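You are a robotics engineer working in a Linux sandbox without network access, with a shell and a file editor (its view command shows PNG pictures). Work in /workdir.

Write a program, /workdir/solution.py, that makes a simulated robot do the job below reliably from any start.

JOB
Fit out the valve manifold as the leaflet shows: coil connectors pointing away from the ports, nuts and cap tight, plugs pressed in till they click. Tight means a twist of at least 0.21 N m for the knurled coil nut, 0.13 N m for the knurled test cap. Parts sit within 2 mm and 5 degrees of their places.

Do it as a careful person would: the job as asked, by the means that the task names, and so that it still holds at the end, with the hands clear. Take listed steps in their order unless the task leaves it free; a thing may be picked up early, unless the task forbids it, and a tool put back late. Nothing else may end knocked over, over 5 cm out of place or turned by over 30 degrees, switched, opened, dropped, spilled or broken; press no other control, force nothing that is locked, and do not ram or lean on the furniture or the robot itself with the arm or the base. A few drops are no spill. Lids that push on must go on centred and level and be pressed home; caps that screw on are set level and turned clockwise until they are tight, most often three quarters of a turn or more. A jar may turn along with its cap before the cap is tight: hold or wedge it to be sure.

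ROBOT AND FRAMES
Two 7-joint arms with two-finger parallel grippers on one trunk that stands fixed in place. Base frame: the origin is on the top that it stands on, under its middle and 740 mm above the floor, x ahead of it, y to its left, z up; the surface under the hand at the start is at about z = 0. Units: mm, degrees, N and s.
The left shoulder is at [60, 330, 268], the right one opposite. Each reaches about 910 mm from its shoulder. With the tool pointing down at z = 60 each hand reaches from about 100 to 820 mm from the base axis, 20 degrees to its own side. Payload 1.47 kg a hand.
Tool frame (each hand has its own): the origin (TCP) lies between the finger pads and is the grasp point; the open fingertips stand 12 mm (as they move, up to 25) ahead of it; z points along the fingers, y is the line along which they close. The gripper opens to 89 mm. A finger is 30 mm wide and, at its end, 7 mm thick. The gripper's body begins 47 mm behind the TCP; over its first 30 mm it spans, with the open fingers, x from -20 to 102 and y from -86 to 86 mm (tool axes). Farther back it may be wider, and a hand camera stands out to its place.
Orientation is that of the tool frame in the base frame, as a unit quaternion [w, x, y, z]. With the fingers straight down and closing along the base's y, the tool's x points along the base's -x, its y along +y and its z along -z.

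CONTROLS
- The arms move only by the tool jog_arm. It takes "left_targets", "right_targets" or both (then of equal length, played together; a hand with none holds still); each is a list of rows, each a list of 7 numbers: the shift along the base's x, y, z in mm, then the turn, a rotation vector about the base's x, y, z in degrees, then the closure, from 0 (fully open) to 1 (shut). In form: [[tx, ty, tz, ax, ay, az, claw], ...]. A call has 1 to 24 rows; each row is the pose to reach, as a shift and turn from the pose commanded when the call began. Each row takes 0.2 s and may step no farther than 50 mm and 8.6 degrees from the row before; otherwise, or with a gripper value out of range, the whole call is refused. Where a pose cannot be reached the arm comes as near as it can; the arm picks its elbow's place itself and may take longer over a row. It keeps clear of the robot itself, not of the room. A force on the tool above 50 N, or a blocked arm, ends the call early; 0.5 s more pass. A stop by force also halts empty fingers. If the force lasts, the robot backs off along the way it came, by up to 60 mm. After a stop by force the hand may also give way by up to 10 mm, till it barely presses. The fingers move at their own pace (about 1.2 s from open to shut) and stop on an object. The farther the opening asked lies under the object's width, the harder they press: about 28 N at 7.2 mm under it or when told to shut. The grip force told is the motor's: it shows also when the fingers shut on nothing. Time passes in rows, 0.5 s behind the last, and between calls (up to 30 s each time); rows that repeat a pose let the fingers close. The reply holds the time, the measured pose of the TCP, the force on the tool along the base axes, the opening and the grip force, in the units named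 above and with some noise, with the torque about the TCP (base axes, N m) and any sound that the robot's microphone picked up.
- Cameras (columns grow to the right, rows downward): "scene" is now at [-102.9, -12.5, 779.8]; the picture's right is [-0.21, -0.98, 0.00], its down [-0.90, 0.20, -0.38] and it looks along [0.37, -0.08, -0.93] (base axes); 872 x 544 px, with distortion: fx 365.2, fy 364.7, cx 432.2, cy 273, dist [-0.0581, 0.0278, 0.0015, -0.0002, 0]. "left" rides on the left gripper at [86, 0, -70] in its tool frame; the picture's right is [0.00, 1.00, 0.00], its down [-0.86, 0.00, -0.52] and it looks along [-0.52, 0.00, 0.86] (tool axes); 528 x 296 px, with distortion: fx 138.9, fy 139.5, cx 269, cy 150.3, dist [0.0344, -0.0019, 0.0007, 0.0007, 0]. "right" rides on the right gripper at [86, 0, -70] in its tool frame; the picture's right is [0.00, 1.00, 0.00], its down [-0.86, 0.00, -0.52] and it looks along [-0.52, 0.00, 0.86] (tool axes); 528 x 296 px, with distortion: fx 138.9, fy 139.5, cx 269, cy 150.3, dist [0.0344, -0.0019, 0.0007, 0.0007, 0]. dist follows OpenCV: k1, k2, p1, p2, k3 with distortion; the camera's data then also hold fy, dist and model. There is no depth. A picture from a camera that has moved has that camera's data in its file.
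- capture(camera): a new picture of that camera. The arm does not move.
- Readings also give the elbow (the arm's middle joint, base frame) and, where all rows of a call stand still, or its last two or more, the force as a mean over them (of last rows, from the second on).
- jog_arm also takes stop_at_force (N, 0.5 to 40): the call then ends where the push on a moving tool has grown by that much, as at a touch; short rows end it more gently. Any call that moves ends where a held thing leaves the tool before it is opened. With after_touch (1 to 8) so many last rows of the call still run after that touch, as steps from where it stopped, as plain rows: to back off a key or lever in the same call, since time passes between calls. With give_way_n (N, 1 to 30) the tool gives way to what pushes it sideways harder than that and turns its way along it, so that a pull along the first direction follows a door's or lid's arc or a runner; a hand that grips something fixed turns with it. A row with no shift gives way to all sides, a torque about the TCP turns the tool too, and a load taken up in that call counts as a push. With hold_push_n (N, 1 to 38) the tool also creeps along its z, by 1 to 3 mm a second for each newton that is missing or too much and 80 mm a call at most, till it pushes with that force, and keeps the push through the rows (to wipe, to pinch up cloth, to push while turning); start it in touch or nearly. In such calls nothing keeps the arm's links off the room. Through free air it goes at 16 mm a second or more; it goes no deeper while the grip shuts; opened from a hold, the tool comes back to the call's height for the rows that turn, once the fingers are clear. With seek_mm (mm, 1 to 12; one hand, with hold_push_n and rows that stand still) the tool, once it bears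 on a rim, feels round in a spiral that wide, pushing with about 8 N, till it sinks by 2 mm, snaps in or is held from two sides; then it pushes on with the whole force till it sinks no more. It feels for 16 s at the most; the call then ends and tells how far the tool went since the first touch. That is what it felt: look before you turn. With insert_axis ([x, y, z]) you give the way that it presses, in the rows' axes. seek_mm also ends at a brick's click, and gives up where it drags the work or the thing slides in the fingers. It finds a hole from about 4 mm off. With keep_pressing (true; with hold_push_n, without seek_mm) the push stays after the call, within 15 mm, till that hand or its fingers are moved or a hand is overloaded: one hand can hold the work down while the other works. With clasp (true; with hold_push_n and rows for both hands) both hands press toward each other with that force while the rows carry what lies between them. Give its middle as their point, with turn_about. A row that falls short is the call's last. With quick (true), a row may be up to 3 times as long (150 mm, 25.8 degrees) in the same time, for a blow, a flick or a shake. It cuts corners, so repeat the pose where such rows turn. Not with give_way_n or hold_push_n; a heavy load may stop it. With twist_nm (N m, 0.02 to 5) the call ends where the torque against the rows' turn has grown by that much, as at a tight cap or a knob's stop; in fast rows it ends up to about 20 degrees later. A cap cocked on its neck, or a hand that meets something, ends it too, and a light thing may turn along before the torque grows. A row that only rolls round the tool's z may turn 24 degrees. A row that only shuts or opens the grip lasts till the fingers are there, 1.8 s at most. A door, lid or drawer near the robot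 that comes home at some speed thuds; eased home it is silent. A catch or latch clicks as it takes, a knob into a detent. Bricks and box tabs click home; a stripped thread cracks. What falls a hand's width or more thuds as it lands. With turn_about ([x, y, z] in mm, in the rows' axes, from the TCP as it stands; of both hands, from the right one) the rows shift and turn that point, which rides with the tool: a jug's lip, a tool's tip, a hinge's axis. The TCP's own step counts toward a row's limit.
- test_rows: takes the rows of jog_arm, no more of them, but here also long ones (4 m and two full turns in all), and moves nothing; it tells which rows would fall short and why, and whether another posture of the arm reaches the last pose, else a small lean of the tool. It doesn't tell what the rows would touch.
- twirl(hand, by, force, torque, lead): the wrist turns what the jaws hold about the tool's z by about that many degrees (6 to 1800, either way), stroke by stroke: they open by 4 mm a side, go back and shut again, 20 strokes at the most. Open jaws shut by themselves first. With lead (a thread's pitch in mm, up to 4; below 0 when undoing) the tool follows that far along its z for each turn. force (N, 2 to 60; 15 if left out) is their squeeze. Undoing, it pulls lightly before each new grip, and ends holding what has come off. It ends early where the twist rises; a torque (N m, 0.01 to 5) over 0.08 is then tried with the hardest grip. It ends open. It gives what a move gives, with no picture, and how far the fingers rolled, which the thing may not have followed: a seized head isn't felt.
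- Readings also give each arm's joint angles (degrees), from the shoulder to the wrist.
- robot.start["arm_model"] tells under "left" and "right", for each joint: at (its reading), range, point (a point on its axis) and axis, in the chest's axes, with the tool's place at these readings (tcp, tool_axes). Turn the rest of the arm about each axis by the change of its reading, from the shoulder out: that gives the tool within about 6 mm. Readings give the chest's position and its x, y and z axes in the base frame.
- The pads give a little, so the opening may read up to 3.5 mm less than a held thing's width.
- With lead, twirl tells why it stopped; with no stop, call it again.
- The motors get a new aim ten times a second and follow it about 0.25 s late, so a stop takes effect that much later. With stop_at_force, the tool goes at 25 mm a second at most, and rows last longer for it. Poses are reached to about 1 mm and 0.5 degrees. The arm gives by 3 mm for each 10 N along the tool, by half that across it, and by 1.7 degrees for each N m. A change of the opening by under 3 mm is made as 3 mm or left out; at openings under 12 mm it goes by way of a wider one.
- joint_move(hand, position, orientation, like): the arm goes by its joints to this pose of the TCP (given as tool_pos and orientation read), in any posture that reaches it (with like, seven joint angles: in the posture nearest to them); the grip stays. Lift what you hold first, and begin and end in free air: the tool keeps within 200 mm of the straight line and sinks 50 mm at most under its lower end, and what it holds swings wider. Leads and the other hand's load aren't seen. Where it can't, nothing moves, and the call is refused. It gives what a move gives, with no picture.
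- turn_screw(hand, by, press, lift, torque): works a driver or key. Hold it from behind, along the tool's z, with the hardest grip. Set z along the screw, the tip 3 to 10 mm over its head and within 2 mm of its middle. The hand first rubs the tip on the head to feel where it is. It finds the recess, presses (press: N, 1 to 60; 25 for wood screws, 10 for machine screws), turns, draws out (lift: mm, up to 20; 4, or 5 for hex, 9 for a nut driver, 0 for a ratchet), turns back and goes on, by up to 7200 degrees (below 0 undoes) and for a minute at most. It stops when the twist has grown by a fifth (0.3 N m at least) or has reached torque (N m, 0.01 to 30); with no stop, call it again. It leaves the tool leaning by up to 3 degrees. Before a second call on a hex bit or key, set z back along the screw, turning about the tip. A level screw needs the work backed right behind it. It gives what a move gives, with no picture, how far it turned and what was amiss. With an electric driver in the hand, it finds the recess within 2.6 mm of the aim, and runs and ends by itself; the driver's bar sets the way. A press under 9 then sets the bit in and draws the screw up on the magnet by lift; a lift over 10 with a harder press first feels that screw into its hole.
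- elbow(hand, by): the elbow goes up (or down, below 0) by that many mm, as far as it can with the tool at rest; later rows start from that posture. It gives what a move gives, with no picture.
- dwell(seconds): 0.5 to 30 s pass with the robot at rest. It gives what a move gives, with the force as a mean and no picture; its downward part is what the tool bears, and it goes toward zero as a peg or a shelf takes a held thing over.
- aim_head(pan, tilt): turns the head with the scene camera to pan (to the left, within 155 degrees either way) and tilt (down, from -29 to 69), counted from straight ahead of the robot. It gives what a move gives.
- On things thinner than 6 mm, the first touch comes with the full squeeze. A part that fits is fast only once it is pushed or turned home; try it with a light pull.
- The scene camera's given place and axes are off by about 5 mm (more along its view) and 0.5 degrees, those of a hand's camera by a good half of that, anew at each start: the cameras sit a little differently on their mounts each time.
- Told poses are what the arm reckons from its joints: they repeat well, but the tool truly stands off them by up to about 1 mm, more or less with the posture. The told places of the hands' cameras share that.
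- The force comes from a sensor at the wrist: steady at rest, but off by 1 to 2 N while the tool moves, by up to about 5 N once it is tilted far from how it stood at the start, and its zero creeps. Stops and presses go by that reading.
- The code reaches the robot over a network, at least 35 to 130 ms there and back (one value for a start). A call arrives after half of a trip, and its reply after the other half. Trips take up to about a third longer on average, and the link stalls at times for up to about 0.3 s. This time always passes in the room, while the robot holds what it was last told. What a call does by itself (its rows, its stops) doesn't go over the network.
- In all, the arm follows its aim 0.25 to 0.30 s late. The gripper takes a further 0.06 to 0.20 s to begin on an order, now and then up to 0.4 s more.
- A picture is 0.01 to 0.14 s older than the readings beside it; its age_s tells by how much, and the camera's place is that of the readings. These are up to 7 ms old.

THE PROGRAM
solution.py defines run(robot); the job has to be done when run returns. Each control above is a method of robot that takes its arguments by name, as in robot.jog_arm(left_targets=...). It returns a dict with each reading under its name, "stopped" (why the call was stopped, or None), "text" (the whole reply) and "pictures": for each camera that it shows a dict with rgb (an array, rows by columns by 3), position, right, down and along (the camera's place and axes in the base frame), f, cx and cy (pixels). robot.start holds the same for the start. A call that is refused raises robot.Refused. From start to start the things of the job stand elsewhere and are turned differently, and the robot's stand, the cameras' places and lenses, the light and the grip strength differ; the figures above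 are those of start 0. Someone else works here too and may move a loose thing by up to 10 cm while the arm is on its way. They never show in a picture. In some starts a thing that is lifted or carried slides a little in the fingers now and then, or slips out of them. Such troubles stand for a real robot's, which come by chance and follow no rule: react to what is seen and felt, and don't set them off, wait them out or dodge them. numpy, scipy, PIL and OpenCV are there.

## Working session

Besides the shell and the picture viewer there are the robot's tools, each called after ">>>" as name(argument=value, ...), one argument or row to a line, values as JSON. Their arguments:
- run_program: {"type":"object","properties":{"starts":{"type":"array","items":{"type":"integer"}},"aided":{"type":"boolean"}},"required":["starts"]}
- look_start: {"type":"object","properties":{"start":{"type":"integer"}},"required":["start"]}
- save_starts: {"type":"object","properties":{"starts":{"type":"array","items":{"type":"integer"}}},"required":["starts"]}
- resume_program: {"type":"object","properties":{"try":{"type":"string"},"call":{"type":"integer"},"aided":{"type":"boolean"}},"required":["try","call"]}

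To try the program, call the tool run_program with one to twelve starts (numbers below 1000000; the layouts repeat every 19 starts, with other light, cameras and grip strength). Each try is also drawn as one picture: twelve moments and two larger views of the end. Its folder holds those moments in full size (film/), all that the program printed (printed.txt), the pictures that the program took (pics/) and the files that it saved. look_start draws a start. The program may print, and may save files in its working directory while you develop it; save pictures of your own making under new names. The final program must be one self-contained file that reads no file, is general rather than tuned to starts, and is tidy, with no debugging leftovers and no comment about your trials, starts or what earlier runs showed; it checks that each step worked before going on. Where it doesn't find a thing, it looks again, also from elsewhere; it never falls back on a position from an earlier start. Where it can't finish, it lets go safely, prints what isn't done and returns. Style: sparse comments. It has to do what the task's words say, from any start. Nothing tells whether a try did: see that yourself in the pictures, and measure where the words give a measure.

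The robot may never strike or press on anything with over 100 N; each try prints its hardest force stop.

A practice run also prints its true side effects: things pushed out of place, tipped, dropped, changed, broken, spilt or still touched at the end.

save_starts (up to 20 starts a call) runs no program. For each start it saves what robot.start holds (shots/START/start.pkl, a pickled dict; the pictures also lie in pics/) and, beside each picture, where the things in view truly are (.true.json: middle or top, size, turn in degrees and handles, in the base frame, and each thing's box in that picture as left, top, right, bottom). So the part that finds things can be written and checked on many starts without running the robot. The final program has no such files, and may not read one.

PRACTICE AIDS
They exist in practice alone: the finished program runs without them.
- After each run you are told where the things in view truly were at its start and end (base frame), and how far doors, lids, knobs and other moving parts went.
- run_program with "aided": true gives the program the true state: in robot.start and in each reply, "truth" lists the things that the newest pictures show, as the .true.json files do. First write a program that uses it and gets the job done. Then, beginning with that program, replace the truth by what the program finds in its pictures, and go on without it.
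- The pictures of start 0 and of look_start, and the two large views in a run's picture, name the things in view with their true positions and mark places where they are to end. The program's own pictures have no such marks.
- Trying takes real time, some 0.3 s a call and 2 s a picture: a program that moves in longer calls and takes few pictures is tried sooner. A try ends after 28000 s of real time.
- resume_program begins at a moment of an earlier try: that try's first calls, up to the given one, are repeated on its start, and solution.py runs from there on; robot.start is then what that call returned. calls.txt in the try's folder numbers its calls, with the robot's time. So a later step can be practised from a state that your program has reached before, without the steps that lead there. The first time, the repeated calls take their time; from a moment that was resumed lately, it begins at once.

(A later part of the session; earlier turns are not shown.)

```bash
cd /workdir && cat src/c_arm.py && cat src/e_job.py
```

```text
class Arm:
    def __init__(self, robot, side):
        self.robot, self.side = robot, side
        self.sign = 1 if side == 'left' else -1
        self.state = robot.start
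        self.model = robot.start['arm_model'][side]
        self.shoulder = np.add(robot.start['chest position'], self.model['point'][0])
        self.base = self.shoulder[:2]
        self.opening = self.width
        self.camera_error = np.zeros(6)
        self.parked = False
        self.heard = ''
        self.held = None

    def read(self, name):
        return np.array(self.state[f'{self.side}_{name}'], float)

    @property
    def position(self):
        return self.read('tool_pos')

    @property
    def axes(self):
        return Rotation.from_quat(np.roll(self.read('orientation'), -1)).as_matrix()

    @property
    def width(self):
        return float(self.read('width'))

    @property
    def force(self):
        mean = self.state.get(f'{self.side}_mean force')
        return self.read('ft_force') if mean is None else np.array(mean, float)

    @property
    def pose(self):
        yaw, tilt, _ = Rotation.from_matrix(self.axes @ DOWN).as_euler('ZYX', degrees=True)
        rough = 180 + self.sign * self.read('joint angles')[6]
        swing = rough + wrap(yaw - bearing(self.position[:2] - self.base) - rough)
        return np.r_[self.position, swing, tilt]

    @property
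    def load(self):
        return self.held.placed(self.position, self.axes)

    @property
    def claw(self):
        return float(np.clip(1 - (self.opening - 1) / 87.8, 0, 1))

    def yaw(self, poses):
        return poses[..., 3] + bearing(poses[..., :2] - self.base)

    def frame(self, pose):
        return pose[:3], tool_axes(self.yaw(pose), pose[4])

    def poses(self, positions, yaws, tilt):
        swings = (yaws - bearing(positions[..., :2] - self.base)) % 360
        return np.concatenate([positions, np.stack(np.broadcast_arrays(swings, tilt), -1)], -1)

    def span(self, poses):
        """Distance from the shoulder to the wrist."""
        along = tool_axes(self.yaw(poses), poses[:, 4])[:, :, 2]
        back = self.shoulder - poses[:, :3] + 247 * along
        ahead = (back * along).sum(1)
        return np.hypot(ahead, np.maximum(norm(back - ahead[:, None] * along) - 76, 0))

    def hulls(self):
        return [self.position + piece @ self.axes.T for piece in hand_solids(self.width)]

    def call(self, name, **arguments):
        self.state = getattr(self.robot, name)(**arguments)
        self.heard += str(self.state.get('heard') or '')
        self.parked = False
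        return self.state['stopped']

    def jog(self, rows, **options):
        return self.call('jog_arm', **{f'{self.side}_targets': np.asarray(rows, float).tolist()}, **options)

    def shift(self, offset, step=45.0, **options):
        """Moves by an offset from the commanded pose and settles."""
        count = int(np.clip(np.ceil(norm(offset) / step), 1, 22))
        shares = np.minimum(np.arange(1, count + 3) / count, 1)
        return self.jog([[*(share * np.asarray(offset)), 0, 0, 0, self.claw] for share in shares], **options)

    def turn(self, angle, pivot=None, step=23.5, **options):
        """Turns about the upright line through the TCP, or through the pivot, once the fingers are set."""
        if pivot is not None:
            step, options['turn_about'] = min(step, 8.2), [*(pivot[:2] - self.position[:2]), 0]
        angles = np.linspace(0, angle, int(np.ceil(abs(angle) / step)) + 1)
        return self.jog([[0, 0, 0, 0, 0, turn, self.claw] for turn in [*angles, angle]], **options)

    def grip(self, opening, offset=None):
        """Sets the fingers, after a small shift if one is given."""
        rows = [] if offset is None else [[*offset, 0, 0, 0, self.claw]] * 2
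        if opening != self.opening:
            self.opening = opening
            self.jog(rows + [[*(np.zeros(3) if offset is None else offset), 0, 0, 0, self.claw]])

    def sample(self, waypoints, step=44.0):
        """Poses along the waypoints, no more than one row apart."""
        poses, last = [], self.pose
        for pose in np.asarray(waypoints, float):
            if poses and np.allclose(pose, last):
                continue
            fine = last + np.linspace(0, 1, 21)[:, None] * (pose - last)
            turn = 20 * np.abs(np.diff(np.unwrap(self.yaw(fine), period=360))).max()
            count = int(max(norm(pose[:3] - last[:3]) / step, np.hypot(turn, pose[4] - last[4]) / 7.6)) + 1
            poses += [last + (pose - last) * (i + 1) / count for i in range(count)]
            last = pose
        return np.array(poses)

    def rows(self, poses, position, axes):
        turns = Rotation.from_matrix(tool_axes(self.yaw(poses), poses[:, 4]) @ axes.T).as_rotvec(degrees=True)
        for i in range(1, len(turns)):
            other = turns[i] * (1 - 360 / max(norm(turns[i]), 1e-6))
            if norm(other - turns[i - 1]) < norm(turns[i] - turns[i - 1]):
                turns[i] = other
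        return np.c_[poses[:, :3] - position, turns, np.full(len(poses), self.claw)]

    def follow(self, waypoints, step=44.0, **options):
        """Runs through the waypoints; True if the hand got to the last one."""
        poses = self.sample(waypoints, step)
        poses = np.vstack([poses, poses[-1]])
        position, axes = self.position, self.axes
        for part in np.array_split(poses, np.ceil(len(poses) / 22)):
            if self.jog(self.rows(part, position, axes), **options) or norm(self.position - part[-1, :3]) > 8:
                return False
            position, axes = self.frame(part[-1])
        error = self.pose - poses[-1]
        return norm(error[:3]) < 3 and norm(error[3:]) < 3

    def can_follow(self, waypoints):
        poses = self.sample(waypoints)
        keep = np.unique(np.linspace(0, len(poses) - 1, 24).round().astype(int))
        rows = self.rows(poses, self.position, self.axes)[keep]
        try:
            return 'fall short' not in self.robot.test_rows(**{f'{self.side}_targets': rows.tolist()})['text']
        except self.robot.Refused:
            return False

    def route(self, goal):
        """Waypoints up, along the lane between the bases and the leaflet, and down to the goal."""
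        start, goal = self.pose, np.asarray(goal, float)
        height = max(TRAVEL_Z, min(start[2], goal[2]))
        over_start, over_goal = start.copy(), goal.copy()
        over_start[2], over_goal[2] = start[2] if start[2] > height - 15 else height, max(goal[2], height)
        if norm(goal[:2] - start[:2]) < 130 and norm(goal[3:] - start[3:]) < 25:
            return [over_start, over_goal, goal]
        first, last = (np.r_[pose[:4], np.clip(pose[4], -30, 28)] for pose in (over_start, over_goal))
        lane = [np.r_[np.clip(pose[0], *LANE), pose[1:]] for pose in (first, last)]
        return [over_start, first, *lane, last, over_goal, goal]

    def rise(self):
        if self.position[2] < TRAVEL_Z - 5:
            self.shift([0, 0, TRAVEL_Z - self.position[2]])

    def travel(self, goal):
        """Goes to the goal, with a second go if the arm falls short on the way."""
        return self.follow(self.route(goal)) or (not self.state['stopped'] and self.follow(self.route(goal)))

    def straighten(self):
        """Brings the elbow back above the line from the base to the hand."""
        joints = self.read('joint angles')
        if self.read('elbow')[2] < 480 or abs(joints[4]) > 25:
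            pose = self.pose
            like = [-self.sign * bearing(pose[:2] - self.base), -10, 0, 120, 0, 70, self.sign * (pose[3] - 180)]
            try:
                self.call('joint_move', hand=self.side, position=self.position.tolist(),
                          orientation=self.read('orientation').tolist(), like=[float(q) for q in like])
            except self.robot.Refused:
                pass

    def park(self):
        if not self.parked:
            self.travel([LANE[0], self.base[1] + 310 * self.sign, 250, 180, 0])
            self.straighten()
            self.parked = True



class Fitter:
    def __init__(self, robot):
        self.bench = Bench(robot)
        self.planner = Planner(self.bench)
        self.glances = []

    def is_ambiguous(self, kind):
        return kind == 'coil' or kind in self.bench.upset

    def approach(self, seat):
        """Looks down on a part for the seat and plans its move from what is seen there."""
        move = next(filter(None, (self.planner.plan(parts, seat) for parts in self.bench.search(seat))), None)
        if not move:
            raise Mishap(f'no {seat.kind} was found that a hand can take')
        arm, above, self.glances = move.arm, raised(move.pick, TRAVEL_Z - move.pick[2]), []
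        arm.grip(handling_of(move.part).opening)
        for pose in [self.planner.sidelong(arm, above), above] if self.is_ambiguous(seat.kind) else [above]:
            arm.travel(pose)
            self.glances.append(self.bench.view(arm))
        self.bench.note(self.glances[-1])
        near = [part for part in self.bench.matching(seat) if norm(part.centre - move.part.centre) < 25]
        if not near:
            self.bench.doubted.append(move.part)
        move = self.planner.plan(near, seat)
        if not move:
            raise Mishap('the part is not where it was seen')
        return move

    def examine(self, arm, expected):
        """Measures the part from close by and makes sure that it lies as expected."""
        view = self.bench.view(arm)
        self.bench.loose.remove(expected)
        part = rate(view, fit(view, expected, (5.0, 3.0, 1.5, 1.5)))
        if self.is_ambiguous(expected.kind):
            earlier = (*self.glances, *expected.views[:4])
            other = identify(view, part.centre, self.bench.wanted, self.bench.upset, earlier)
            if other and other.score > rate(view, part, earlier).score + 0.01 and not other.lies_like(part):
                self.bench.loose.append(replace(other, grain=0.0, views=(view, *earlier)))
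                raise Mishap('the part lies otherwise than it seemed')
        if part.score < 0.45 or norm(part.centre - expected.centre) > 6 or part.colour != expected.colour:
            self.bench.doubted.append(expected)
            raise Mishap('the part is not where it was seen')
        return part

    def grasp(self, move):
        arm, handling = move.arm, handling_of(move.part)
        arm.grip(handling.opening)
        if not arm.travel(raised(move.pick, 45)):
            self.planner.tested.insert(0, (arm, move.pick, False))
            raise Mishap('the hand did not get over the part')
        part = self.examine(arm, move.part)
        pose = self.aim(arm, move.pick, move.part.relative(*arm.frame(move.pick)), part)
        if not arm.follow([raised(pose, 30), pose], stop_at_force=6):
            self.bench.upset.add(part.kind)
            if not arm.state['stopped']:
                self.planner.tested.insert(0, (arm, move.pick, False))
            raise Mishap('the hand did not get down to the part')
        arm.grip(0)
        if not (-3 if part.upright else -9) < arm.width - handling.width < 3:
            if arm.width > 10:
                self.bench.upset.add(part.kind)
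            if part.kind == 'plug' and part.upright and arm.width > 17:
                # The fingers met the flange, so the plug stands on its head.
                self.bench.loose.append(replace(part.moved(np.r_[0, 0, 0, 0, 180, 0]), score=1.0, grain=0.0))
            raise Mishap('the fingers did not close on the part')
        held = part.relative(arm.position, arm.axes)
        arm.held = held.moved(np.r_[0, -held.centre[1], 0, 0, 0, 0])

    @staticmethod
    def aim(arm, pose, held, target):
        """The pose near this one at which the held thing is on the target."""
        yaw = arm.yaw(pose)
        if not target.round:
            yaw += bearing(target.axes @ held.placed(*arm.frame(pose)).axes[0])
        return arm.poses(target.origin - tool_axes(yaw, pose[4]) @ held.origin, yaw, pose[4])

    def check_grip(self, arm):
        if arm.width < 10:
            self.bench.upset.add(arm.held.kind)
            arm.held = None
            raise Mishap('the part slipped out of the fingers')

    def check_carry(self, arm, arrived):
        self.check_grip(arm)
        if not arrived:
            raise Mishap('the hand did not get to its place')

    @staticmethod
    def release(arm, opening):
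        arm.grip(opening)
        arm.held = None
        arm.rise()

    def set_down(self, arm, pose):
        self.check_carry(arm, arm.travel(raised(pose, 20)))
        arm.shift([0, 0, -26], stop_at_force=4)
        self.check_grip(arm)
        part = arm.load
        self.release(arm, arm.width + 16)
        self.bench.loose.append(replace(part.moved(np.r_[0, 0, -part.lowest, 0, 0, 0]), score=1.0))
        if abs(pose[4]) > 30:
            arm.park()

    def install(self, move, seat):
        arm, handling = move.arm, HANDLING[seat.kind]
        lift = handling.entry - handling.seat + 14
        goal = self.aim(arm, move.place, arm.held, self.bench.on_manifold(seat))
        self.check_carry(arm, arm.travel(raised(goal, max(lift, 150 - goal[2]))))
        self.bench.track_manifold(arm)
        target = self.bench.on_manifold(seat)
        goal = self.aim(arm, move.place, arm.held, target)
        self.check_carry(arm, arm.follow([raised(goal, lift)]))
        arm.heard = ''
        arm.follow([raised(goal, lift - 6), raised(goal, -3)], stop_at_force=10 if seat.kind == 'coil' else 6)
        self.check_grip(arm)
        if handling.thread:
            self.start_thread(arm, goal, move.stroke)
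            self.tighten(arm, goal, target, move.stroke)
        elif seat.kind == 'plug':
            self.press(arm, goal)
        else:
            self.slide(arm, goal)
        self.release(arm, handling.release)
        self.bench.filled.append(seat)

    def seek(self, arm):
        """Feels around for the opening that the part may have missed."""
        arm.jog([[0, 0, 0, 0, 0, 0, arm.claw]] * 3, hold_push_n=9, seek_mm=4, insert_axis=[0, 0, -1])
        self.check_grip(arm)

    def slide(self, arm, goal):
        if arm.position[2] > goal[2] + 12:
            self.seek(arm)
            arm.shift([0, 0, goal[2] - 3 - arm.position[2]], stop_at_force=10)
        if arm.position[2] > goal[2] + 12:
            raise Mishap('the coil did not go down over its stem')

    def press(self, arm, goal):
        def clicked():
            return arm.heard.rfind('snap') > arm.heard.rfind('pop')

        if not clicked() and arm.position[2] > goal[2] + 5:
            self.seek(arm)
        for _ in range(12):
            if clicked() or arm.force[2] > 28:
                break
            arm.shift([0, 0, -2], step=1)
        if not clicked():
            raise Mishap('the plug did not click home')

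    @staticmethod
    def is_fast(arm):
        """Tries the part with a light pull."""
        height = arm.position[2]
        for _ in range(4):
            arm.shift([0, 0, 2.5 + 0.35 * max(arm.force[2], 0)])
            if arm.position[2] > height + 2 or arm.force[2] < -3:
                break
        fast = arm.position[2] <= height + 2
        arm.shift([0, 0, 0.35 * arm.force[2] if fast else height - arm.position[2]])
        return fast

    def start_thread(self, arm, goal, stroke):
        """Turns the part under a light push until it holds against a pull."""
        angle = min(stroke, 170)
        for attempt in range(3):
            if attempt:
                arm.shift([0, 0, 8])
                arm.turn(angle, arm.load.origin)
                arm.shift([0, 0, -16], stop_at_force=6)
            if attempt or arm.position[2] > goal[2] + HANDLING[arm.held.kind].thread + 1.3:
                self.seek(arm)
            arm.shift([0, 0, -1.8])
            arm.turn(-angle, arm.load.origin)
            self.check_grip(arm)
            if self.is_fast(arm):
                return
        self.bench.upset.add(arm.held.kind)
        raise Mishap('the thread did not catch')

    def tighten(self, arm, goal, target, stroke):
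        """Screws the part down stroke by stroke, then slowly to well over its least torque."""
        handling, leaning = HANDLING[target.kind], abs(goal[4]) > 1
        stroke = min(stroke, 170) if leaning else stroke
        target = Thing(target.kind, np.r_[arm.load.origin[:2], target.origin[2]])
        held, arm.held = target.relative(*arm.frame(self.planner.grasps(arm, target, goal[4])[0])), None
        snug, reserve = False, 0.085
        for _ in range(50):
            pivot = target.origin if leaning else None
            arm.opening = handling.release
            arm.turn(min(goal[3] - arm.pose[3], 50 if snug else 360), pivot)
            arm.grip(0, 0.8 * (raised(self.aim(arm, arm.pose, held, target), 1.5)[:3] - arm.position))
            if abs(arm.width - handling.width) > 5:
                break
            centre = arm.position + arm.axes @ held.origin
            if not snug:
                snug = bool(arm.turn(-stroke, pivot, twist_nm=0.08))
            elif arm.turn(-50, pivot, step=2.5, twist_nm=handling.torque + reserve):
                return
            else:
                # Either it was not snug yet or the pads slip at that torque.
                snug, reserve = False, max(0.7 * reserve, 0.02)
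            target.origin[:2] += 0.5 * ((centre + arm.position + arm.axes @ held.origin) / 2 - target.origin)[:2]
        raise Failure(f'the {target.kind} did not get tight')

    def free_hands(self):
        """Takes the hands up out of the work and puts down what they hold."""
        for arm in self.bench.arms:
            if arm.held and arm.position[2] < TRAVEL_Z - 5 and arm.shift([0, 0, 15], stop_at_force=25):
                arm.held = None
            if not arm.held:
                arm.grip(max(arm.opening, arm.width + 6 * (arm.opening == 0)))
            arm.rise()
        for arm in self.bench.arms:
            if arm.held:
                try:
                    self.set_down(arm, self.planner.aside(arm))
                except Mishap:
                    if arm.held:
                        arm.shift([0, 0, -arm.load.lowest - 5], stop_at_force=4)
                        self.release(arm, arm.width + 16)

    def fit(self, kind, colour, place):
        seat, trouble = Thing(kind, np.r_[place, HANDLING[kind].seat], colour=colour), f'the {kind} did not come upright'
        for _ in range(20):
            try:
                move = self.approach(self.bench.on_manifold(seat))
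                self.grasp(move)
                if move.home:
                    return self.install(move, seat)
                self.set_down(move.arm, move.place)
            except Mishap as mishap:
                trouble = mishap
                self.recover()
        raise Failure(trouble)

    def recover(self):
        self.free_hands()
        for arm in self.bench.arms:
            if not arm.parked:
                self.bench.note(self.bench.view(arm))


def run(robot):
    fitter, steps = Fitter(robot), list(LEAFLET_STEPS)
    try:
        fitter.bench.survey()
        while steps:
            fitter.fit(*steps[0])
            steps.pop(0)
    except (Failure, robot.Refused) as failure:
        fitter.free_hands()
        print(f'Stopped: {failure}. Not done:', ', '.join(f'{colour} {kind}' for kind, colour, _ in steps))
    fitter.bench.use(None)
```

```bash
cd /workdir && cat src/d_bench.py && cat src/dev.py && cat x5.py
```

```text
@dataclass(frozen=True)
class Handling:
    """Gripped width, fingertip height over the foot, play on letting go, foot height when home and on entering."""
    width: float
    fingertips: float
    play: float
    seat: float
    entry: float
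    thread: float = 0.0
    torque: float = 0.0

    @property
    def opening(self):
        return self.width + 16

    @property
    def release(self):
        return self.width + self.play


HANDLING = {
    'coil': Handling(38, 22, 8, 43, 97),
    'nut': Handling(28, 3, 7, 87, 97, thread=7.8, torque=0.21),
    'cap': Handling(22, 3, 7, 51.3, 63, thread=6.2, torque=0.13),
    'plug': Handling(15, 12.5, 4, 26, DECK),
}
OVER_CONNECTOR = 38.0
LEAFLET_STEPS = [
    *(('coil', colour, stem) for colour, stem in zip(('grey', 'green', 'grey'), STEMS)),
    *(('nut', 'grey', stem) for stem in STEMS),
    ('cap', 'yellow', TEST_POINT),
    *(('plug', colour, port) for colour, port in zip(('red', 'blue', 'yellow', 'yellow'), PORTS)),
]
# Distances that the hand needs from each kind of thing, and that it would like to have.
CLEARANCE = {'leaflet': (0, 40), 'column': (1, 30), 'shoulder': (0, 30), 'mast': (3, 25), 'manifold': (1, 6)}
TILTS = (0, -12, -20, -25, -30, -38, 15, 28)


def hinge(part):
    """The level line about which a fallen part tips toward upright, and the angle to its next rest."""
    up = part.axes[2]
    goal = np.eye(3)[0 if up[2] < -0.5 or (part.kind == 'coil' and abs(up[1]) > 0.5) else 2]
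    line = np.cross(goal, up)
    most = 75 if part.kind == 'plug' and part.round else 95
    return part.axes @ line / norm(line), min(np.degrees(np.arccos(goal @ up)), most)


def handling_of(part):
    if part.upright:
        return HANDLING[part.kind]
    return replace(HANDLING[part.kind], width=round(np.ptp(np.vstack(part.hulls()) @ hinge(part)[0])))


class Bench:
    """What is known of the table, and the ways of looking at it."""

    def __init__(self, robot):
        self.robot = robot
        self.arms = [Arm(robot, 'left'), Arm(robot, 'right')]
        self.furniture = [Thing('mast', np.zeros(3)), *(Thing('column', np.r_[arm.base, 0]) for arm in self.arms)]
        self.manifold = None
        self.loose, self.filled, self.doubted = [], [], []
        self.upset = set()

    @property
    def fixtures(self):
        return self.furniture + [self.manifold]

    @property
    def fitted(self):
        return [self.on_manifold(seat) for seat in self.filled]

    @property
    def wanted(self):
        return [kind for kind in HANDLING if any(kind == step[0] for step in LEAFLET_STEPS[len(self.filled):])]

    def on_manifold(self, seat):
        return seat.placed(self.manifold.origin, self.manifold.axes)

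    def use(self, arm):
        for other in self.arms:
            if other is not arm:
                other.park()

    def view(self, arm=None, screens=None):
        camera = arm.side if arm else 'scene'
        picture = self.robot.capture(camera=camera)['pictures'][camera]
        hulls = [hull for thing in (self.fixtures + self.fitted if screens is None else screens) for hull in thing.hulls()]
        for other in self.arms:
            hulls += [hull for index, hull in enumerate(other.hulls()) if other is not arm or index not in (1, 2)]
        return View(picture, arm.camera_error if arm else np.zeros(6), hulls)

    def overviews(self, screens=None):
        self.use(None)
        for pan in (0, 45, -45):
            self.robot.aim_head(pan=pan, tilt=64)
            yield self.view(screens=screens)

    def locate_manifold(self):
        yaws = self.manifold.yaw + np.arange(-40, 41, 4) if self.filled else range(0, 360, 4)
        for view in self.overviews(self.furniture):
            manifold = find_manifold(view, yaws)
            if manifold.score > 0.7:
                self.manifold = fit_manifold([view], manifold)[0]
                return view
        raise Failure('the manifold was not found')

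    def survey(self):
        leaflet = find_leaflet(self.locate_manifold())
        self.furniture += [leaflet] * bool(leaflet.score > 0.3)
        self.note(self.view())
        self.manifold = max((self.calibrate(arm) for arm in self.arms), key=lambda thing: thing.score)

    def calibrate(self, arm):
        """Learns how the hand camera sits on its mount by looking at the manifold from several sides."""
        for _ in range(2):
            self.use(arm)
            x, y = np.clip(self.manifold.origin[0] + 55, *LANE), self.manifold.origin[1]
            views = []
            for z, swing in ((TRAVEL_Z, 180), (TRAVEL_Z, 280), (140, 230), (140, 130), (TRAVEL_Z, 80)):
                arm.follow([[x, y, z, swing, 0]] if views else arm.route([x, y, z, swing, 0]))
                views.append(self.view(arm, self.furniture))
            manifold, arm.camera_error = fit_manifold(views, self.manifold, 7, calibrate=True)
            if manifold.score > 60:
                return manifold
            self.locate_manifold()
        raise Failure(f'the {arm.side} hand camera does not see the manifold')

    def track_manifold(self, arm):
        """Measures the manifold anew from where the hand is; it can slide on the table."""
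        view = self.view(arm, self.fitted + [arm.load])
        seen = max((fit_manifold([view], self.manifold, reach)[0] for reach in (3, 7)), key=lambda thing: thing.score)
        if seen.score < 40:
            self.locate_manifold()
            raise Mishap('the manifold is not where it was')
        self.manifold = seen

    def plausible(self, part):
        return (-70 < part.centre[0] < 560 and abs(part.centre[1] - self.manifold.origin[1]) < 650
                and all(thing.distance(part.centre) > 6 for thing in self.fixtures))

    def note(self, view):
        """Brings the list of loose parts up to date with a picture; the closer look counts."""
        fresh = [part for part in find_parts(view, self.wanted, self.upset) if self.plausible(part)]
        for part in fresh:
            if any(norm(part.centre - old.centre) < 20 and part.grain > 0.85 * old.grain for old in self.doubted):
                part.score *= 0.6
        kept = []
        for part in self.loose:
            grain = view.grain(part.centre)
            visible = view.open_at(view.project(part.centre)) and view.covers(part.centre)
            confirmed = part.grain == 0 and any(norm(part.centre - new.centre) < 22 for new in fresh)
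            if not visible or grain > max(1.25 * part.grain, 0 if confirmed else 2.0):
                kept.append(part)
        self.loose = kept + [part for part in fresh if all(norm(part.centre - old.centre) > 22 for old in kept)]

    def matching(self, seat, score=0.0):
        return [part for part in self.loose if (part.kind, part.colour) == (seat.kind, seat.colour) and part.score > score]

    def lookouts(self):
        """Takes one new look after another, with the head and with the hands."""
        yield next(self.overviews())
        for arm in sorted(self.arms, key=lambda arm: norm(arm.base - self.manifold.origin[:2])):
            self.use(arm)
            for x, y, swing in ((150, 690, 180), (330, 480, 180), (380, 150, 240), (230, 0, 180)):
                arm.travel([x, y * arm.sign, 280, 180 + (swing - 180) * arm.sign, 0])
                yield self.view(arm)
        yield from self.overviews()

    def search(self, seat):
        """Lists of loose parts that could go on this seat: known ones, those of further looks, doubtful ones."""
        sure = 0.7 if seat.colour == 'grey' and seat.kind not in self.upset else 0.55
        yield self.matching(seat, sure)
        for view in self.lookouts():
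            self.note(view)
            yield self.matching(seat, sure)
        self.upset.add(seat.kind)
        yield self.matching(seat)


@dataclass
class Move:
    cost: float
    arm: Arm = None
    part: Thing = None
    pick: np.ndarray = None
    place: np.ndarray = None
    stroke: float = 0.0
    home: bool = False


def cheapest(moves):
    return min(moves, key=lambda move: move.cost, default=Move(np.inf))


class Planner:
    """Chooses the arm and the hand poses that take a part to its place with the most room to spare."""

    def __init__(self, bench):
        self.bench = bench
        self.tested = []

    @staticmethod
    def grasps(arm, thing, tilt):
        handling = HANDLING[thing.kind]
        yaws, heights = bearing(thing.origin[:2] - arm.base) + np.linspace(*SWING, 21), np.full(21, handling.fingertips)
        if thing.kind == 'coil':
            yaws, heights = thing.yaw + np.array([0, 180, 90, 270]), np.repeat([handling.fingertips, OVER_CONNECTOR], 2)
        # Right beside its own base the hand has to stay farther out and use the edge of the pads.
        edge = np.clip(101 - norm(thing.origin[:2] - arm.base), 0, 10)
        pinch = np.array([-0.15 * tilt - edge, 0, fingertip(handling.width)])
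        heights = heights + (15 + np.sign(tilt) * pinch[0]) * abs(heading(tilt)[1])
        positions = thing.origin + np.outer(heights, [0, 0, 1]) - tool_axes(yaws, tilt) @ pinch
        return arm.poses(positions, yaws, tilt)

    def costs(self, arm, poses, opening, part):
        span, off_middle = arm.span(poses), np.abs(poses[:, 3] - 180) / (180 - SWING[0])
        costs = (np.maximum(150 - span, 0) / 30) ** 2 + (np.maximum(span - 600, 0) / 30) ** 2 + 0.2 * off_middle ** 4
        costs += 4 * off_middle * np.clip((175 - norm(poses[:, :2] - arm.base)) / 80, 0, 1)
        costs += np.clip(-arm.sign * poses[:, 1] / 80, 0, 1) * np.clip((190 - poses[:, 0]) / 60, 0, 1)
        costs[(span < 100) | (span > 650) | (off_middle > 1.04)] = np.inf
        for tested_arm, pose, reached in self.tested:
            if tested_arm is arm and not reached:
                costs += np.where(self.alike(poses, pose), np.inf, 0.4 * (norm(poses[:, :3] - pose[:3]) < 25))
        live = np.isfinite(costs)
        if not live.any():
            return costs
        axes = tool_axes(arm.yaw(poses[live]), poses[live, 4])
        points = poses[live, None, :3] + hand_points(opening) @ axes.transpose(0, 2, 1)
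        costs[live] += np.where(points[..., 2].min(1) < 0.5, np.inf, 0)
        shoulders = [Thing('shoulder', np.r_[other.base, 0]) for other in self.bench.arms if other is not arm]
        fitted = self.bench.fitted
        for thing in self.bench.fixtures + shoulders + fitted + self.bench.loose:
            least, ample = CLEARANCE.get(thing.kind, (0.5, 4) if thing in fitted else (1.5, 14))
            if thing is part or thing.distance(poses[:, :3]).min() > (350 if thing.kind in CLEARANCE else 180):
                continue
            top = max(hull[:, 2].max() for hull in thing.hulls())
            low = points[:, points[..., 2].min(0) < top + ample]
            gap = thing.distance(low).min(1, initial=np.inf)
            costs[live] += np.where(gap < least, np.inf, 1.5 * np.clip((ample - gap) / (ample - least), 0, 1) ** 2)
        return costs

    @staticmethod
    def alike(poses, pose):
        apart = np.abs(poses - pose)
        return (norm(apart[..., :3]) < 20) & (apart[..., 3] < 22) & (apart[..., 4] < 4)

    def options(self, thing, part, seated=False):
        """For each arm and tilt: the poses at the thing, their costs, and the stroke that turning is free for."""
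        handling, table = HANDLING[thing.kind], {}
        for arm in self.bench.arms:
            for tilt in TILTS:
                poses, stroke = self.grasps(arm, thing, tilt), 0.0
                costs = self.costs(arm, poses, handling.release if seated else handling.opening, part)
                if seated and handling.thread:
                    strokes = np.zeros(len(poses))
                    for i in range(1, len(poses)):
                        free = max(costs[i - 1:i + 1]) < costs.min() + 1.5
                        strokes[i] = free * (strokes[i - 1] + poses[i, 3] - poses[i - 1, 3])
                    stroke = strokes.max()
                    costs = np.where((strokes == stroke) & (stroke > 50), costs.min() + 60 / max(stroke, 1), np.inf)
                if thing.kind == 'coil':
                    costs[2:] += np.inf if seated or abs(tilt) > 15 else 0.5 + 0.04 * abs(tilt)
                lean = (0.15 if handling.thread else 0.06) if seated else 0.012
                table[arm, tilt] = poses, costs + lean * abs(tilt), stroke
        return table

    @staticmethod
    def pair(part, picks, places):
        moves = []
        for (arm, tilt), (poses, costs, _) in picks.items():
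            goals, goal_costs, stroke = places[arm, tilt]
            totals = costs[:, None] + goal_costs + 0.25 * arm.parked
            if part.kind == 'coil':
                totals[~np.eye(4, dtype=bool)] = np.inf
            totals += 0.0003 * np.abs(poses[:, None, 3] - goals[:, 3])
            i, j = np.unravel_index(totals.argmin(), totals.shape)
            moves.append(Move(totals[i, j], arm, part, poses[i], goals[j], stroke))
        return cheapest(moves)

    def spots(self, part):
        """Some free places on the table."""
        grid = np.array([(x, y, 0.0) for x in range(220, 400, 40) for y in range(-480, 481, 30)])
        things = [thing for thing in self.bench.fixtures + self.bench.loose if thing is not part]
        room = np.min([thing.distance(grid + [0, 0, 2]) for thing in things], 0)
        merit = np.minimum(room, 75) - 0.03 * norm(grid - part.origin * [1, 1, 0]) - 0.05 * np.abs(grid[:, 1])
        spots = []
        for _ in range(3 if part.upright else 5):
            spots.append(grid[merit.argmax()])
            merit[norm(grid - spots[-1]) < 130] = -np.inf
        return np.array(spots)

    def transfer(self, parts, seat):
        """The cheapest move of an upright part to the seat, or to a free spot where it can be gripped anew."""
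        places = self.options(seat, None, seated=True)
        picks = {part: self.options(part, part) for part in parts}
        moves = [replace(cheapest(self.pair(part, picks[part], places) for part in parts), home=True)]

        def least(table):
            return min(costs.min() for _, costs, _ in table.values())

        part = min(parts, key=lambda part: least(picks[part]))
        if moves[0].cost > least(picks[part]) + least(places) + 1.1:
            for spot in self.spots(part):
                for yaw in (0,) if part.round else (0, 90, -90):
                    there = self.options(Thing(part.kind, spot, spin(yaw)), part)
                    moves.append(self.pair(part, picks[part], there))
                    moves[-1].cost += 0.8 + self.pair(part, there, places).cost
        return cheapest(moves)

    @staticmethod
    def clasp(arm, part, yaw, tilt, end):
        """The pose that grips a fallen part as deeply as the table allows at both tilts, and that depth."""
        frames, offsets = (tool_axes(yaw, tilt), tool_axes(yaw, end)), np.linspace(-10, 10, 21)
        turned = part.moved(np.r_[0, 0, 0, (end - tilt) * frames[0][:, 1]])
        heights = part.centre[2] - 2, turned.centre[2] - turned.lowest + 3
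        depths = np.min([(height - 15 * abs(axes[2, 0]) - offsets * axes[2, 0]) / -axes[2, 2]
                         for height, axes in zip(heights, frames)], 0).clip(None, 8)
        i = (depths - 0.1 * np.abs(offsets)).argmax()
        position = part.centre - frames[0] @ [offsets[i], 0, fingertip(handling_of(part).width) - depths[i]]
        return arm.poses(position, yaw, tilt), depths[i]

    @staticmethod
    def landings(arm, held, tilt, spots):
        """Poses at this tilt that put the held thing down on the spots."""
        axes = tool_axes(0, tilt)
        height = max(-held.placed(np.zeros(3), axes).lowest, 2 + 15 * abs(axes[2, 0]) - 25 * axes[2, 2])
        yaws = (bearing(spots[:, :2] - arm.base)[:, None] + np.linspace(*SWING, 11)).ravel()
        positions = (np.repeat(spots, 11, 0) - tool_axes(yaws, tilt) @ held.centre) * [1, 1, 0] + [0, 0, height]
        return arm.poses(positions, yaws, tilt)

    def tumble(self, part):
        """The cheapest move that tips a fallen part toward upright, or takes it to where that can be done."""
        (line, angle), opening, spots = hinge(part), handling_of(part).opening, self.spots(part)
        leans = [(low, low + angle) for low in (-38, -30, -22) if low + angle < 61]
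        ways = [(bearing(line) - 90 + turn, leans) for turn in (range(0, 360, 45) if part.round else (0,))]
        ways += [(yaw + 180, [lean[::-1] for lean in leans]) for yaw, _ in ways]
        moves = []
        for arm in self.bench.arms:
            for yaw, leans in ways:
                for tilt, end in [*leans, (0, 0), (-25, -25)]:
                    pick, depth = self.clasp(arm, part, yaw, tilt, end)
                    cost = self.costs(arm, pick[None], opening, part)[0] + (0.15 * (8 - depth) if end != tilt else 4)
                    if cost < cheapest(moves).cost:
                        places = self.landings(arm, part.relative(*arm.frame(pick)), end, spots)
                        totals = cost + self.costs(arm, places, opening, part)
                        if end == tilt:
                            totals += self.costs(arm, places + [0, 0, 8, 0, leans[0][0] - tilt], opening, part)
                        moves.append(Move(totals.min(), arm, part, pick, places[totals.argmin()]))
        return cheapest(moves)

    def sidelong(self, arm, above):
        """A pose from which the camera sees what lies below from another side."""
        poses = np.r_[above[:4], np.clip(above[4], -30, 0)] + np.outer([0, -40, 40, -70, 70], [0, 0, 0, 1, 0])
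        return poses[(self.costs(arm, poses, round(arm.opening), None) + [3, 1, 1, 0, 0]).argmin()]

    def reaches(self, arm, pose, stroke=0.0):
        for tested_arm, tested, reached in self.tested:
            if tested_arm is arm and self.alike(pose, tested):
                return reached
        reached = arm.can_follow([*arm.route(pose), pose - [0, 0, 0, stroke, 0]])
        if not reached and not arm.parked:
            arm.park()
            return self.reaches(arm, pose, stroke)
        self.tested.append((arm, pose, reached))
        return reached

    def plan(self, parts, seat):
        """The next move that brings one of the parts nearer to the seat, or None."""
        upright = [part for part in parts if part.upright]
        for _ in range(24):
            move = self.transfer(upright, seat) if upright else Move(np.inf)
            if np.isinf(move.cost):
                move = cheapest(self.tumble(part) for part in parts if not part.upright)
            if np.isinf(move.cost):
                return None
            self.bench.use(move.arm)
            if self.reaches(move.arm, move.pick) and self.reaches(move.arm, move.place, move.stroke):
                return move
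        return None

    def aside(self, arm):
        """A pose that puts what the hand holds down on a free spot."""
        poses = self.landings(arm, arm.held, arm.pose[4], self.spots(arm.load))
        costs = self.costs(arm, poses, handling_of(arm.load).opening, None)
        return next((pose for pose in poses[costs.argsort()[:8]] if self.reaches(arm, pose)), poses[costs.argmin()])

# ---------------------------------------------------------------- development harness
import builtins, pickle, time, traceback, zlib
np.set_printoptions(suppress=True, precision=1, linewidth=220)
_out = open('out.txt', 'w')
def log(*a): builtins.print(*a, file=_out, flush=True)
def print(*a):
    log('>>', *a)
    if str(a[0]).startswith(('Stopped', 'NOT')): builtins.print(*a)
class Spy:
    def __init__(s, robot):
        s._r = robot; s.start = robot.start; s.Refused = robot.Refused; s.last = dict(robot.start); s.pics = []; s.n = 0; s.t0 = time.time()
    def __getattr__(s, name):
        def f(**k):
            t = time.time(); s.n += 1
            try: r = getattr(s._r, name)(**k)
            except s.Refused as e:
                log('#%d' % s.n, name, 'REFUSED', e); raise
            if name == 'capture':
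                s.pics.append({**{a: b for a, b in s.last.items() if a not in ('pictures', 'arm_model', 'text', 'truth')}, **r, 'n': s.n})
                log('#%d' % s.n, 'capture', k['camera'], 'pic', len(s.pics) - 1)
                if 'truth' in r and k['camera'] != 'scene':
                    P = np.array(s.last[k['camera'] + '_tool_pos'])
                    for t in r['truth']:
                        if norm(P[:2] - t['centre'][:2]) < 30 and 'manifold' not in t['name']: log('   truth', t['name'], t['centre'], 'rel', t['centre'] - P, 'yaw', t['yaw'], 'tilt', t['tilt'], t['foot_top_z'])
            elif name == 'aim_head':
                log('#%d' % s.n, 'head', k)
            elif name == 'test_rows':
                log('#%d' % s.n, 'test', list(k)[0][0], r['text'].replace(' hand would fall short', '').replace('the arm would ', '').replace(' mm and 0.0 degrees', '')[:260])
            else:
                s.last = r
                h = k.get('hand') or ('left' if 'left_targets' in k else 'right')
                q = r[h + '_orientation']; R = Rotation.from_quat(np.roll(q, -1)).as_matrix()
                e = Rotation.from_matrix(R @ DOWN).as_euler('ZYX', degrees=True)
                log('#%d' % s.n, name[:3], h[0], 't%.0f' % r['clock'], r[h + '_tool_pos'], 'yaw %.1f tilt %.1f' % tuple(e[:2]), 'F', r.get(h + '_mean force') or r[h + '_ft_force'], 'Mz', r[h + '_moment'][2], 'w', r[h + '_width'],
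                    'q', np.round(r[h + '_joint angles']).astype(int).tolist(), {a: b for a, b in k.items() if 'targets' not in a and a not in ('hand', 'position', 'orientation', 'like', 'turn_about')} or '', r.get('heard') or '', (r['stopped'] or '')[:100], r.get('fingers rolled', ''))
            return r
        return f
    def dump(s):
        open('log.pkz', 'wb').write(zlib.compress(pickle.dumps(s.pics), 1)); log('real time %.0f' % (time.time() - s.t0))
def posture(t): return 'up=%s yaw %.0f' % (np.round(t.axes[2], 2), bearing(t.axes[:, 1]) - 90)
def hook(cls, name, before=None, after=None):
    old = getattr(cls, name)
    def f(*a, **k):
        if before: before(*a, **k)
        r = old(*a, **k)
        if after: after(r, *a, **k)
        return r
    setattr(cls, name, f)
hook(Fitter, 'grasp', lambda s, m: print('move', m.part.kind, m.part.colour, m.arm.side, round(m.cost, 2), m.pick, m.place, m.stroke, m.home, '' if m.part.upright else posture(m.part)))
hook(Fitter, 'examine', after=lambda p, s, a, e: print('hover', p.kind, p.colour, '%.2f' % p.score, p.centre, posture(p), p.centre - e.centre))
hook(Bench, 'track_manifold', after=lambda r, s, a: print('track', s.manifold.score, s.manifold.origin, '%.1f' % s.manifold.yaw))
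hook(Bench, 'calibrate', after=lambda r, s, a: print('calib', r.score, r.origin, '%.1f' % r.yaw, a.camera_error))
hook(Bench, 'note', after=lambda r, s, v: log('   loose', ' '.join('%s%s%s(%d,%d)%.2f' % (p.colour[:4], p.kind[:2], '' if p.upright else '~', *p.centre[:2], p.score) for p in s.loose)))
for _n in ('slide', 'press', 'start_thread'):
    hook(Fitter, _n, lambda s, a, g, *r: print('touch', a.position - g[:3]), lambda r, s, a, g, *x: print('in', a.position - g[:3], a.heard))
hook(Fitter, 'tighten', after=lambda r, s, a, g, *x: print('tight', a.position - g[:3]))
def _init(s, *a): Exception.__init__(s, *a); print('MISHAP', *a)
Mishap.__init__ = _init
_run = run
def run(robot):
    spy = Spy(robot)
    try: _run(spy)
    except Exception:
        log(traceback.format_exc()); builtins.print(traceback.format_exc()[-300:])
    spy.dump()

_grasp, _chaos = Fitter.grasp, {}
def _slipping(self, move):
    _grasp(self, move)
    start = self.bench.robot.start; pan = start['head pan, tilt'][0]
    rng = _chaos.setdefault('rng', np.random.default_rng(int(abs(pan) * 10) + SEED))
    if pan not in INJECT or rng.random() > CHANCE or _chaos.get('n', 0) >= MOST: return
    _chaos['n'] = _chaos.get('n', 0) + 1
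    arm = move.arm; poses = arm.sample(arm.route(raised(move.place, 150 - move.place[2])))
    k = min(int(rng.choice([2, 2, 3, 4, 5, 7, 9, 11])), len(poses) - 3)
    rows = arm.rows(poses[:k + 3], arm.position, arm.axes); rows[k:, 6] = 1 - (arm.width + 8) / 87.8
    print('EXP slip row', k); arm.jog(rows); arm.opening = 5; arm.grip(0); self.check_grip(arm)
Fitter.grasp = _slipping
SEED, CHANCE, MOST, INJECT = 1, 0.25, 3, (-6.6, 5.6, -1.4, -11.4, 8.3)
```

```bash
cd /workdir && cat sub.py && cat t35.py && cat t33.py && cat t37.py && grep -h "left the tool" runs/02*/out.txt | cut -c1-260 | head -20; cat ev.sh sh.sh
```

```text
def sub(f,*pairs):
    s=open(f).read()
    for a,b in pairs:
        assert s.count(a)==1,(f,a,s.count(a))
        s=s.replace(a,b)
    open(f,'w').write(s)
from fall import *
import inspect
r=sys.argv[1]; L=load('runs/'+r); man,err=calib(L); kind=sys.argv[2]; c=np.array(list(map(float,sys.argv[3].split(','))))
src=inspect.getsource(lib.appraise).replace("    areas = basis","    model=np.zeros_like(rgb); model[window]=basis@colours; DBG.append((rgb*window[...,None],model,colours))\n    areas = basis"); lib.DBG=[]; exec(src,lib.__dict__)
fur=[Thing('mast',np.zeros(3)),Thing('column',np.array([60.,330,0])),Thing('column',np.array([60.,-330,0])),man]; rows=[]
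for i in map(int,sys.argv[4:]):
    l=L[i]; v=hview(l,err,fur); lib.DBG.clear(); th=Thing(kind,c*1.); g=rate(v,fit(v,th)); ims=[crop(l,err,th.centre,40,200)]
    u=v.project(th.centre); h=max(40/v.grain(th.centre),8); M=np.array([[2*h/200,0,u[0]-h],[0,2*h/200,u[1]-h]]); b=cv2.warpAffine(v.blocked,M,(200,200),flags=cv2.WARP_INVERSE_MAP); im=ims[0].copy(); im[b>0]=im[b>0]*np.array([1,.7,.7])
    for q in (v.project(outline(v,g)[0])-u+h)*100/h: cv2.circle(im,tuple(q.round().astype(int).tolist()),0,(0,0,255),-1)
    ims.append(im); print(i,g.score,g.origin)
    for im in (lib.DBG[-1][:2] if lib.DBG else [np.zeros((9,9,3))]*2): ims.append(cv2.resize(np.clip(170*np.maximum(im,0)**.6,0,255).astype(np.uint8)[...,::-1],(200,200),interpolation=cv2.INTER_CUBIC))
    rows.append(np.hstack(ims))
cv2.imwrite('v/a.png',np.vstack(rows))
# regression of find_parts on logged views
from rv import *
import multiprocessing as mp
from collections import Counter
if len(sys.argv)>2:
    src=open(sys.argv[2]).read(); exec(src[:src.index('class Arm')])
def one(r):
    L=load(r); man,err=calib(L); leaf=find_leaflet(mkview(L[0],'scene')); out=[]
    fur=[Thing('mast',np.zeros(3)),Thing('column',np.array([60.,330,0])),Thing('column',np.array([60.,-330,0])),leaf,man]
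    pick=[i for i,l in enumerate(L) if i==1 or (i>11 and 'scene' not in l['pictures'] and l[list(l['pictures'])[0]+'_width']>29 and armpose(l,list(l['pictures'])[0])[0][2]>170)][:int(sys.argv[1])]
    for i in pick:
        l=L[i]; cam=list(l['pictures'])[0]; T=[t for t in l['truth'] if t['name'] in NAME]
        if any(t['tilt']>3 or t['centre'][2]>110 for t in T): continue
        T=truth_things(T); fitted=[t for t in T if t.origin[2]>10]
        v=mkview(l,'scene',man) if cam=='scene' else hview(l,err,fur+fitted)
        F=[f for f in find_parts(v,list(HANDLING),()) if all(t.distance(f.centre)>6 for t in fur) and -70<f.centre[0]<560]
        for t in T:
            if t in fitted or not(v.open_at(v.project(t.centre)) and v.covers(t.centre)): continue
            f=min(F,key=lambda f:norm(f.centre-t.centre),default=None); g='scene' if cam=='scene' else 'near' if v.grain(t.centre)<2.0 else 'far'
            res='miss' if f is None or norm(f.centre-t.centre)>22 else 'kind' if f.kind!=t.kind else 'yaw' if t.kind=='coil' and abs(wrap(f.yaw-t.yaw))>20 else 'ok'
            out.append((g,t.kind,res,0 if res=='miss' else f.score,r[5:]+':%d'%i))
        out+=[('any',f.kind,'false',f.score,r[5:]+':%d(%d,%d)'%(i,*f.centre[:2])) for f in F if all(norm(f.centre-t.centre)>22 for t in T)]
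    return out
if __name__=='__main__':
    R=sum(mp.Pool(2).map(one,glob.glob('runs/020*')+glob.glob('runs/022*'),1),[])
    for key in sorted({r[:2] for r in R}):
        Q=[r for r in R if r[:2]==key]; ok=[r[3] for r in Q if r[2] in('ok','false')]
        print(*key,dict(Counter(r[2] for r in Q)),np.round(100*np.percentile(ok,[0,10,50,90])).astype(int),*([r[4]+r[2] for r in Q if r[2]!='ok'][:12] if key[0]=='near' else []))
from fall import *
ims=[]
for r,c in (('024_start5',(253,-59,14)),('022_start8',(329,-207,15))):
    L=load('runs/'+r); man,err=calib(L); seen=[]
    for i,l in enumerate(L):
        if any(norm(np.subtract(t['centre'],c))<2 for t in l.get('truth',[])):
            cam=list(l['pictures'])[0]; v=View(l['pictures'][cam],err.get(cam,np.zeros(6)))
            if any(norm(v.origin-o)<30 for o in seen): continue
            seen.append(v.origin); u=v.project(np.array(c,float)); h=max(45/v.grain(np.array(c,float)),8); k=200
            im=cv2.warpAffine(bgr(l),np.array([[2*h/k,0,u[0]-h],[0,2*h/k,u[1]-h]]),(k,k),flags=cv2.INTER_CUBIC|cv2.WARP_INVERSE_MAP)
            cv2.putText(im,'%d %s %.1f'%(i,cam,v.grain(np.array(c,float))),(2,12),0,.45,(0,0,255),1); ims.append((v.grain(np.array(c,float)),r,im))
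rows=[[m[2] for m in sorted([m for m in ims if m[1]==r],key=lambda m:m[0])][:6] for r in ('024_start5','022_start8')]
cv2.imwrite('v/a.png',np.vstack([np.hstack(r+[0*r[0]]*(6-len(r))) for r in rows]))
#250 jog r t610 [352.4, -213.6, 174.9] yaw -62.5 tilt -0.1 F [-0.4, 0.0, -1.0] Mz -0.01 w 0.0 q [30, -28, -8, 152, -5, 56, -92]  thud stopped in row 13 (right hand): the held thing left the tool; the commanded pose is now the measured 
#489 jog l t1188 [210.4, 138.4, 174.9] yaw 48.3 tilt -29.8 F [0.0, 0.2, 0.9] Mz -0.02 w 0.0 q [30, -42, 43, 157, -1, 68, -70]   stopped in row 5 (left hand): the held thing left the tool; the commanded pose is now the measured o 
#569 jog r t1403 [319.6, 139.6, 174.5] yaw -118.9 tilt 0.2 F [0.0, 0.3, -0.8] Mz 0.02 w 0.0 q [14, 24, 54, 106, -22, 61, 15]  thud stopped in row 8 (right hand): the held thing left the tool; the commanded pose is now the measured  
#647 jog l t1571 [311.7, 150.2, 174.9] yaw 145.1 tilt 0.1 F [0.3, 0.2, 0.5] Mz -0.01 w 0.0 q [64, -32, -28, 152, -16, 58, 14]  thud stopped in row 6 (left hand): the held thing left the tool; the commanded pose is now the measured o 
#59 jog r t124 [242.0, 228.1, 174.9] yaw -160.0 tilt 0.4 F [0.0, 0.4, 0.9] Mz 0.0 w 0.0 q [48, 28, 30, 92, -15, 64, 62]   stopped in row 4 (right hand): the held thing left the tool; the commanded pose is now the measured  
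#197 jog l t451 [319.5, -87.5, 174.9] yaw 157.7 tilt 0.4 F [-0.2, 0.2, 0.2] Mz 0.0 w 0.0 q [1, 14, 60, 117, -14, 57, 46]  thud stopped in row 14 (left hand): the held thing left the tool; the commanded pose is now the measured  
#315 jog r t749 [391.7, 7.2, 172.4] yaw -134.3 tilt -30.0 F [0.0, -0.5, 0.0] Mz -0.01 w 0.0 q [13, 37, 44, 85, -19, 98, 15]   stopped in row 5 (right hand): the held thing left the tool; the commanded pose is now the measured  
#66 jog l t139 [387.6, 300.1, 175.2] yaw 168.0 tilt -23.1 F [0.8, -1.4, 0.2] Mz -0.08 w 0.0 q [-22, -5, 28, 129, 0, 78, -7]  thud stopped in row 5 (left hand): the held thing left the tool; the commanded pose is now the measured o 
#98 jog l t180 [271.1, 440.5, 174.4] yaw -139.9 tilt 0.3 F [0.4, -0.4, 0.3] Mz -0.03 w 10.0 q [2, -53, -28, 163, -24, 68, 34]   stopped in row 5 (left hand): the held thing left the tool; the commanded pose is now the measured o 
#179 jog l t394 [318.8, 264.8, 175.0] yaw -68.1 tilt -0.2 F [0.0, 0.1, 0.5] Mz 0.01 w 0.0 q [31, -40, -16, 159, -12, 60, 136]  thud stopped in row 11 (left hand): the held thing left the tool; the commanded pose is now the measured  
#262 jog l t620 [320.7, 195.5, 175.1] yaw -86.9 tilt -0.4 F [-0.5, 0.0, 1.0] Mz 0.01 w 0.0 q [56, -36, -27, 155, -18, 59, 136]  thud stopped in row 6 (left hand): the held thing left the tool; the commanded pose is now the measured o 
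#146 jog l t327 [359.9, 23.2, 174.3] yaw -151.3 tilt 0.1 F [0.3, -0.4, 0.1] Mz -0.01 w 0.0 q [19, -5, 26, 131, 3, 53, 72]  thud stopped in row 14 (left hand): the held thing left the tool; the commanded pose is now the measured  
#340 jog l t800 [223.7, -153.2, 172.7] yaw 108.7 tilt -12.0 F [0.2, 0.0, -1.4] Mz 0.01 w 0.0 q [38, 25, 39, 98, -15, 75, 11]  thud stopped in row 9 (left hand): the held thing left the tool; the commanded pose is now the measured o 
#!/bin/bash
grep -E '^>> (move|hover|MISHAP|STANDS|EXP|touch)|truth.*tilt [1-9]|left the tool|thud' runs/$1/out.txt | sed -E 's/(knurled|solenoid|port|coil|test) (coil |test )?(nut|cap|plug|coil)/\3/; s/rel \[[^]]*\]//; s/ q \[[^]]*\]//; s/ +/ /g; s/\. / /g; s/\.0\b//g; s/\[ /[/g; s/>> //; s/; the commanded.*//' | uniq | cut -c1-${2:-120}
#!/bin/bash
# sh.sh run pattern before after
grep -E -B$3 -A$4 -- "$2" runs/$1/out.txt | sed -E 's/ q \[[^]]*\]//; s/stopped in row ([0-9]+) \((left|right) hand\): the (force|torque).*/STOP\1 \3/; s/ tilt -?0\.[0-9]//; s/ jog//; s/, / /g; s/(knurled|solenoid|port) //' | cut -c1-${5:-150}
```

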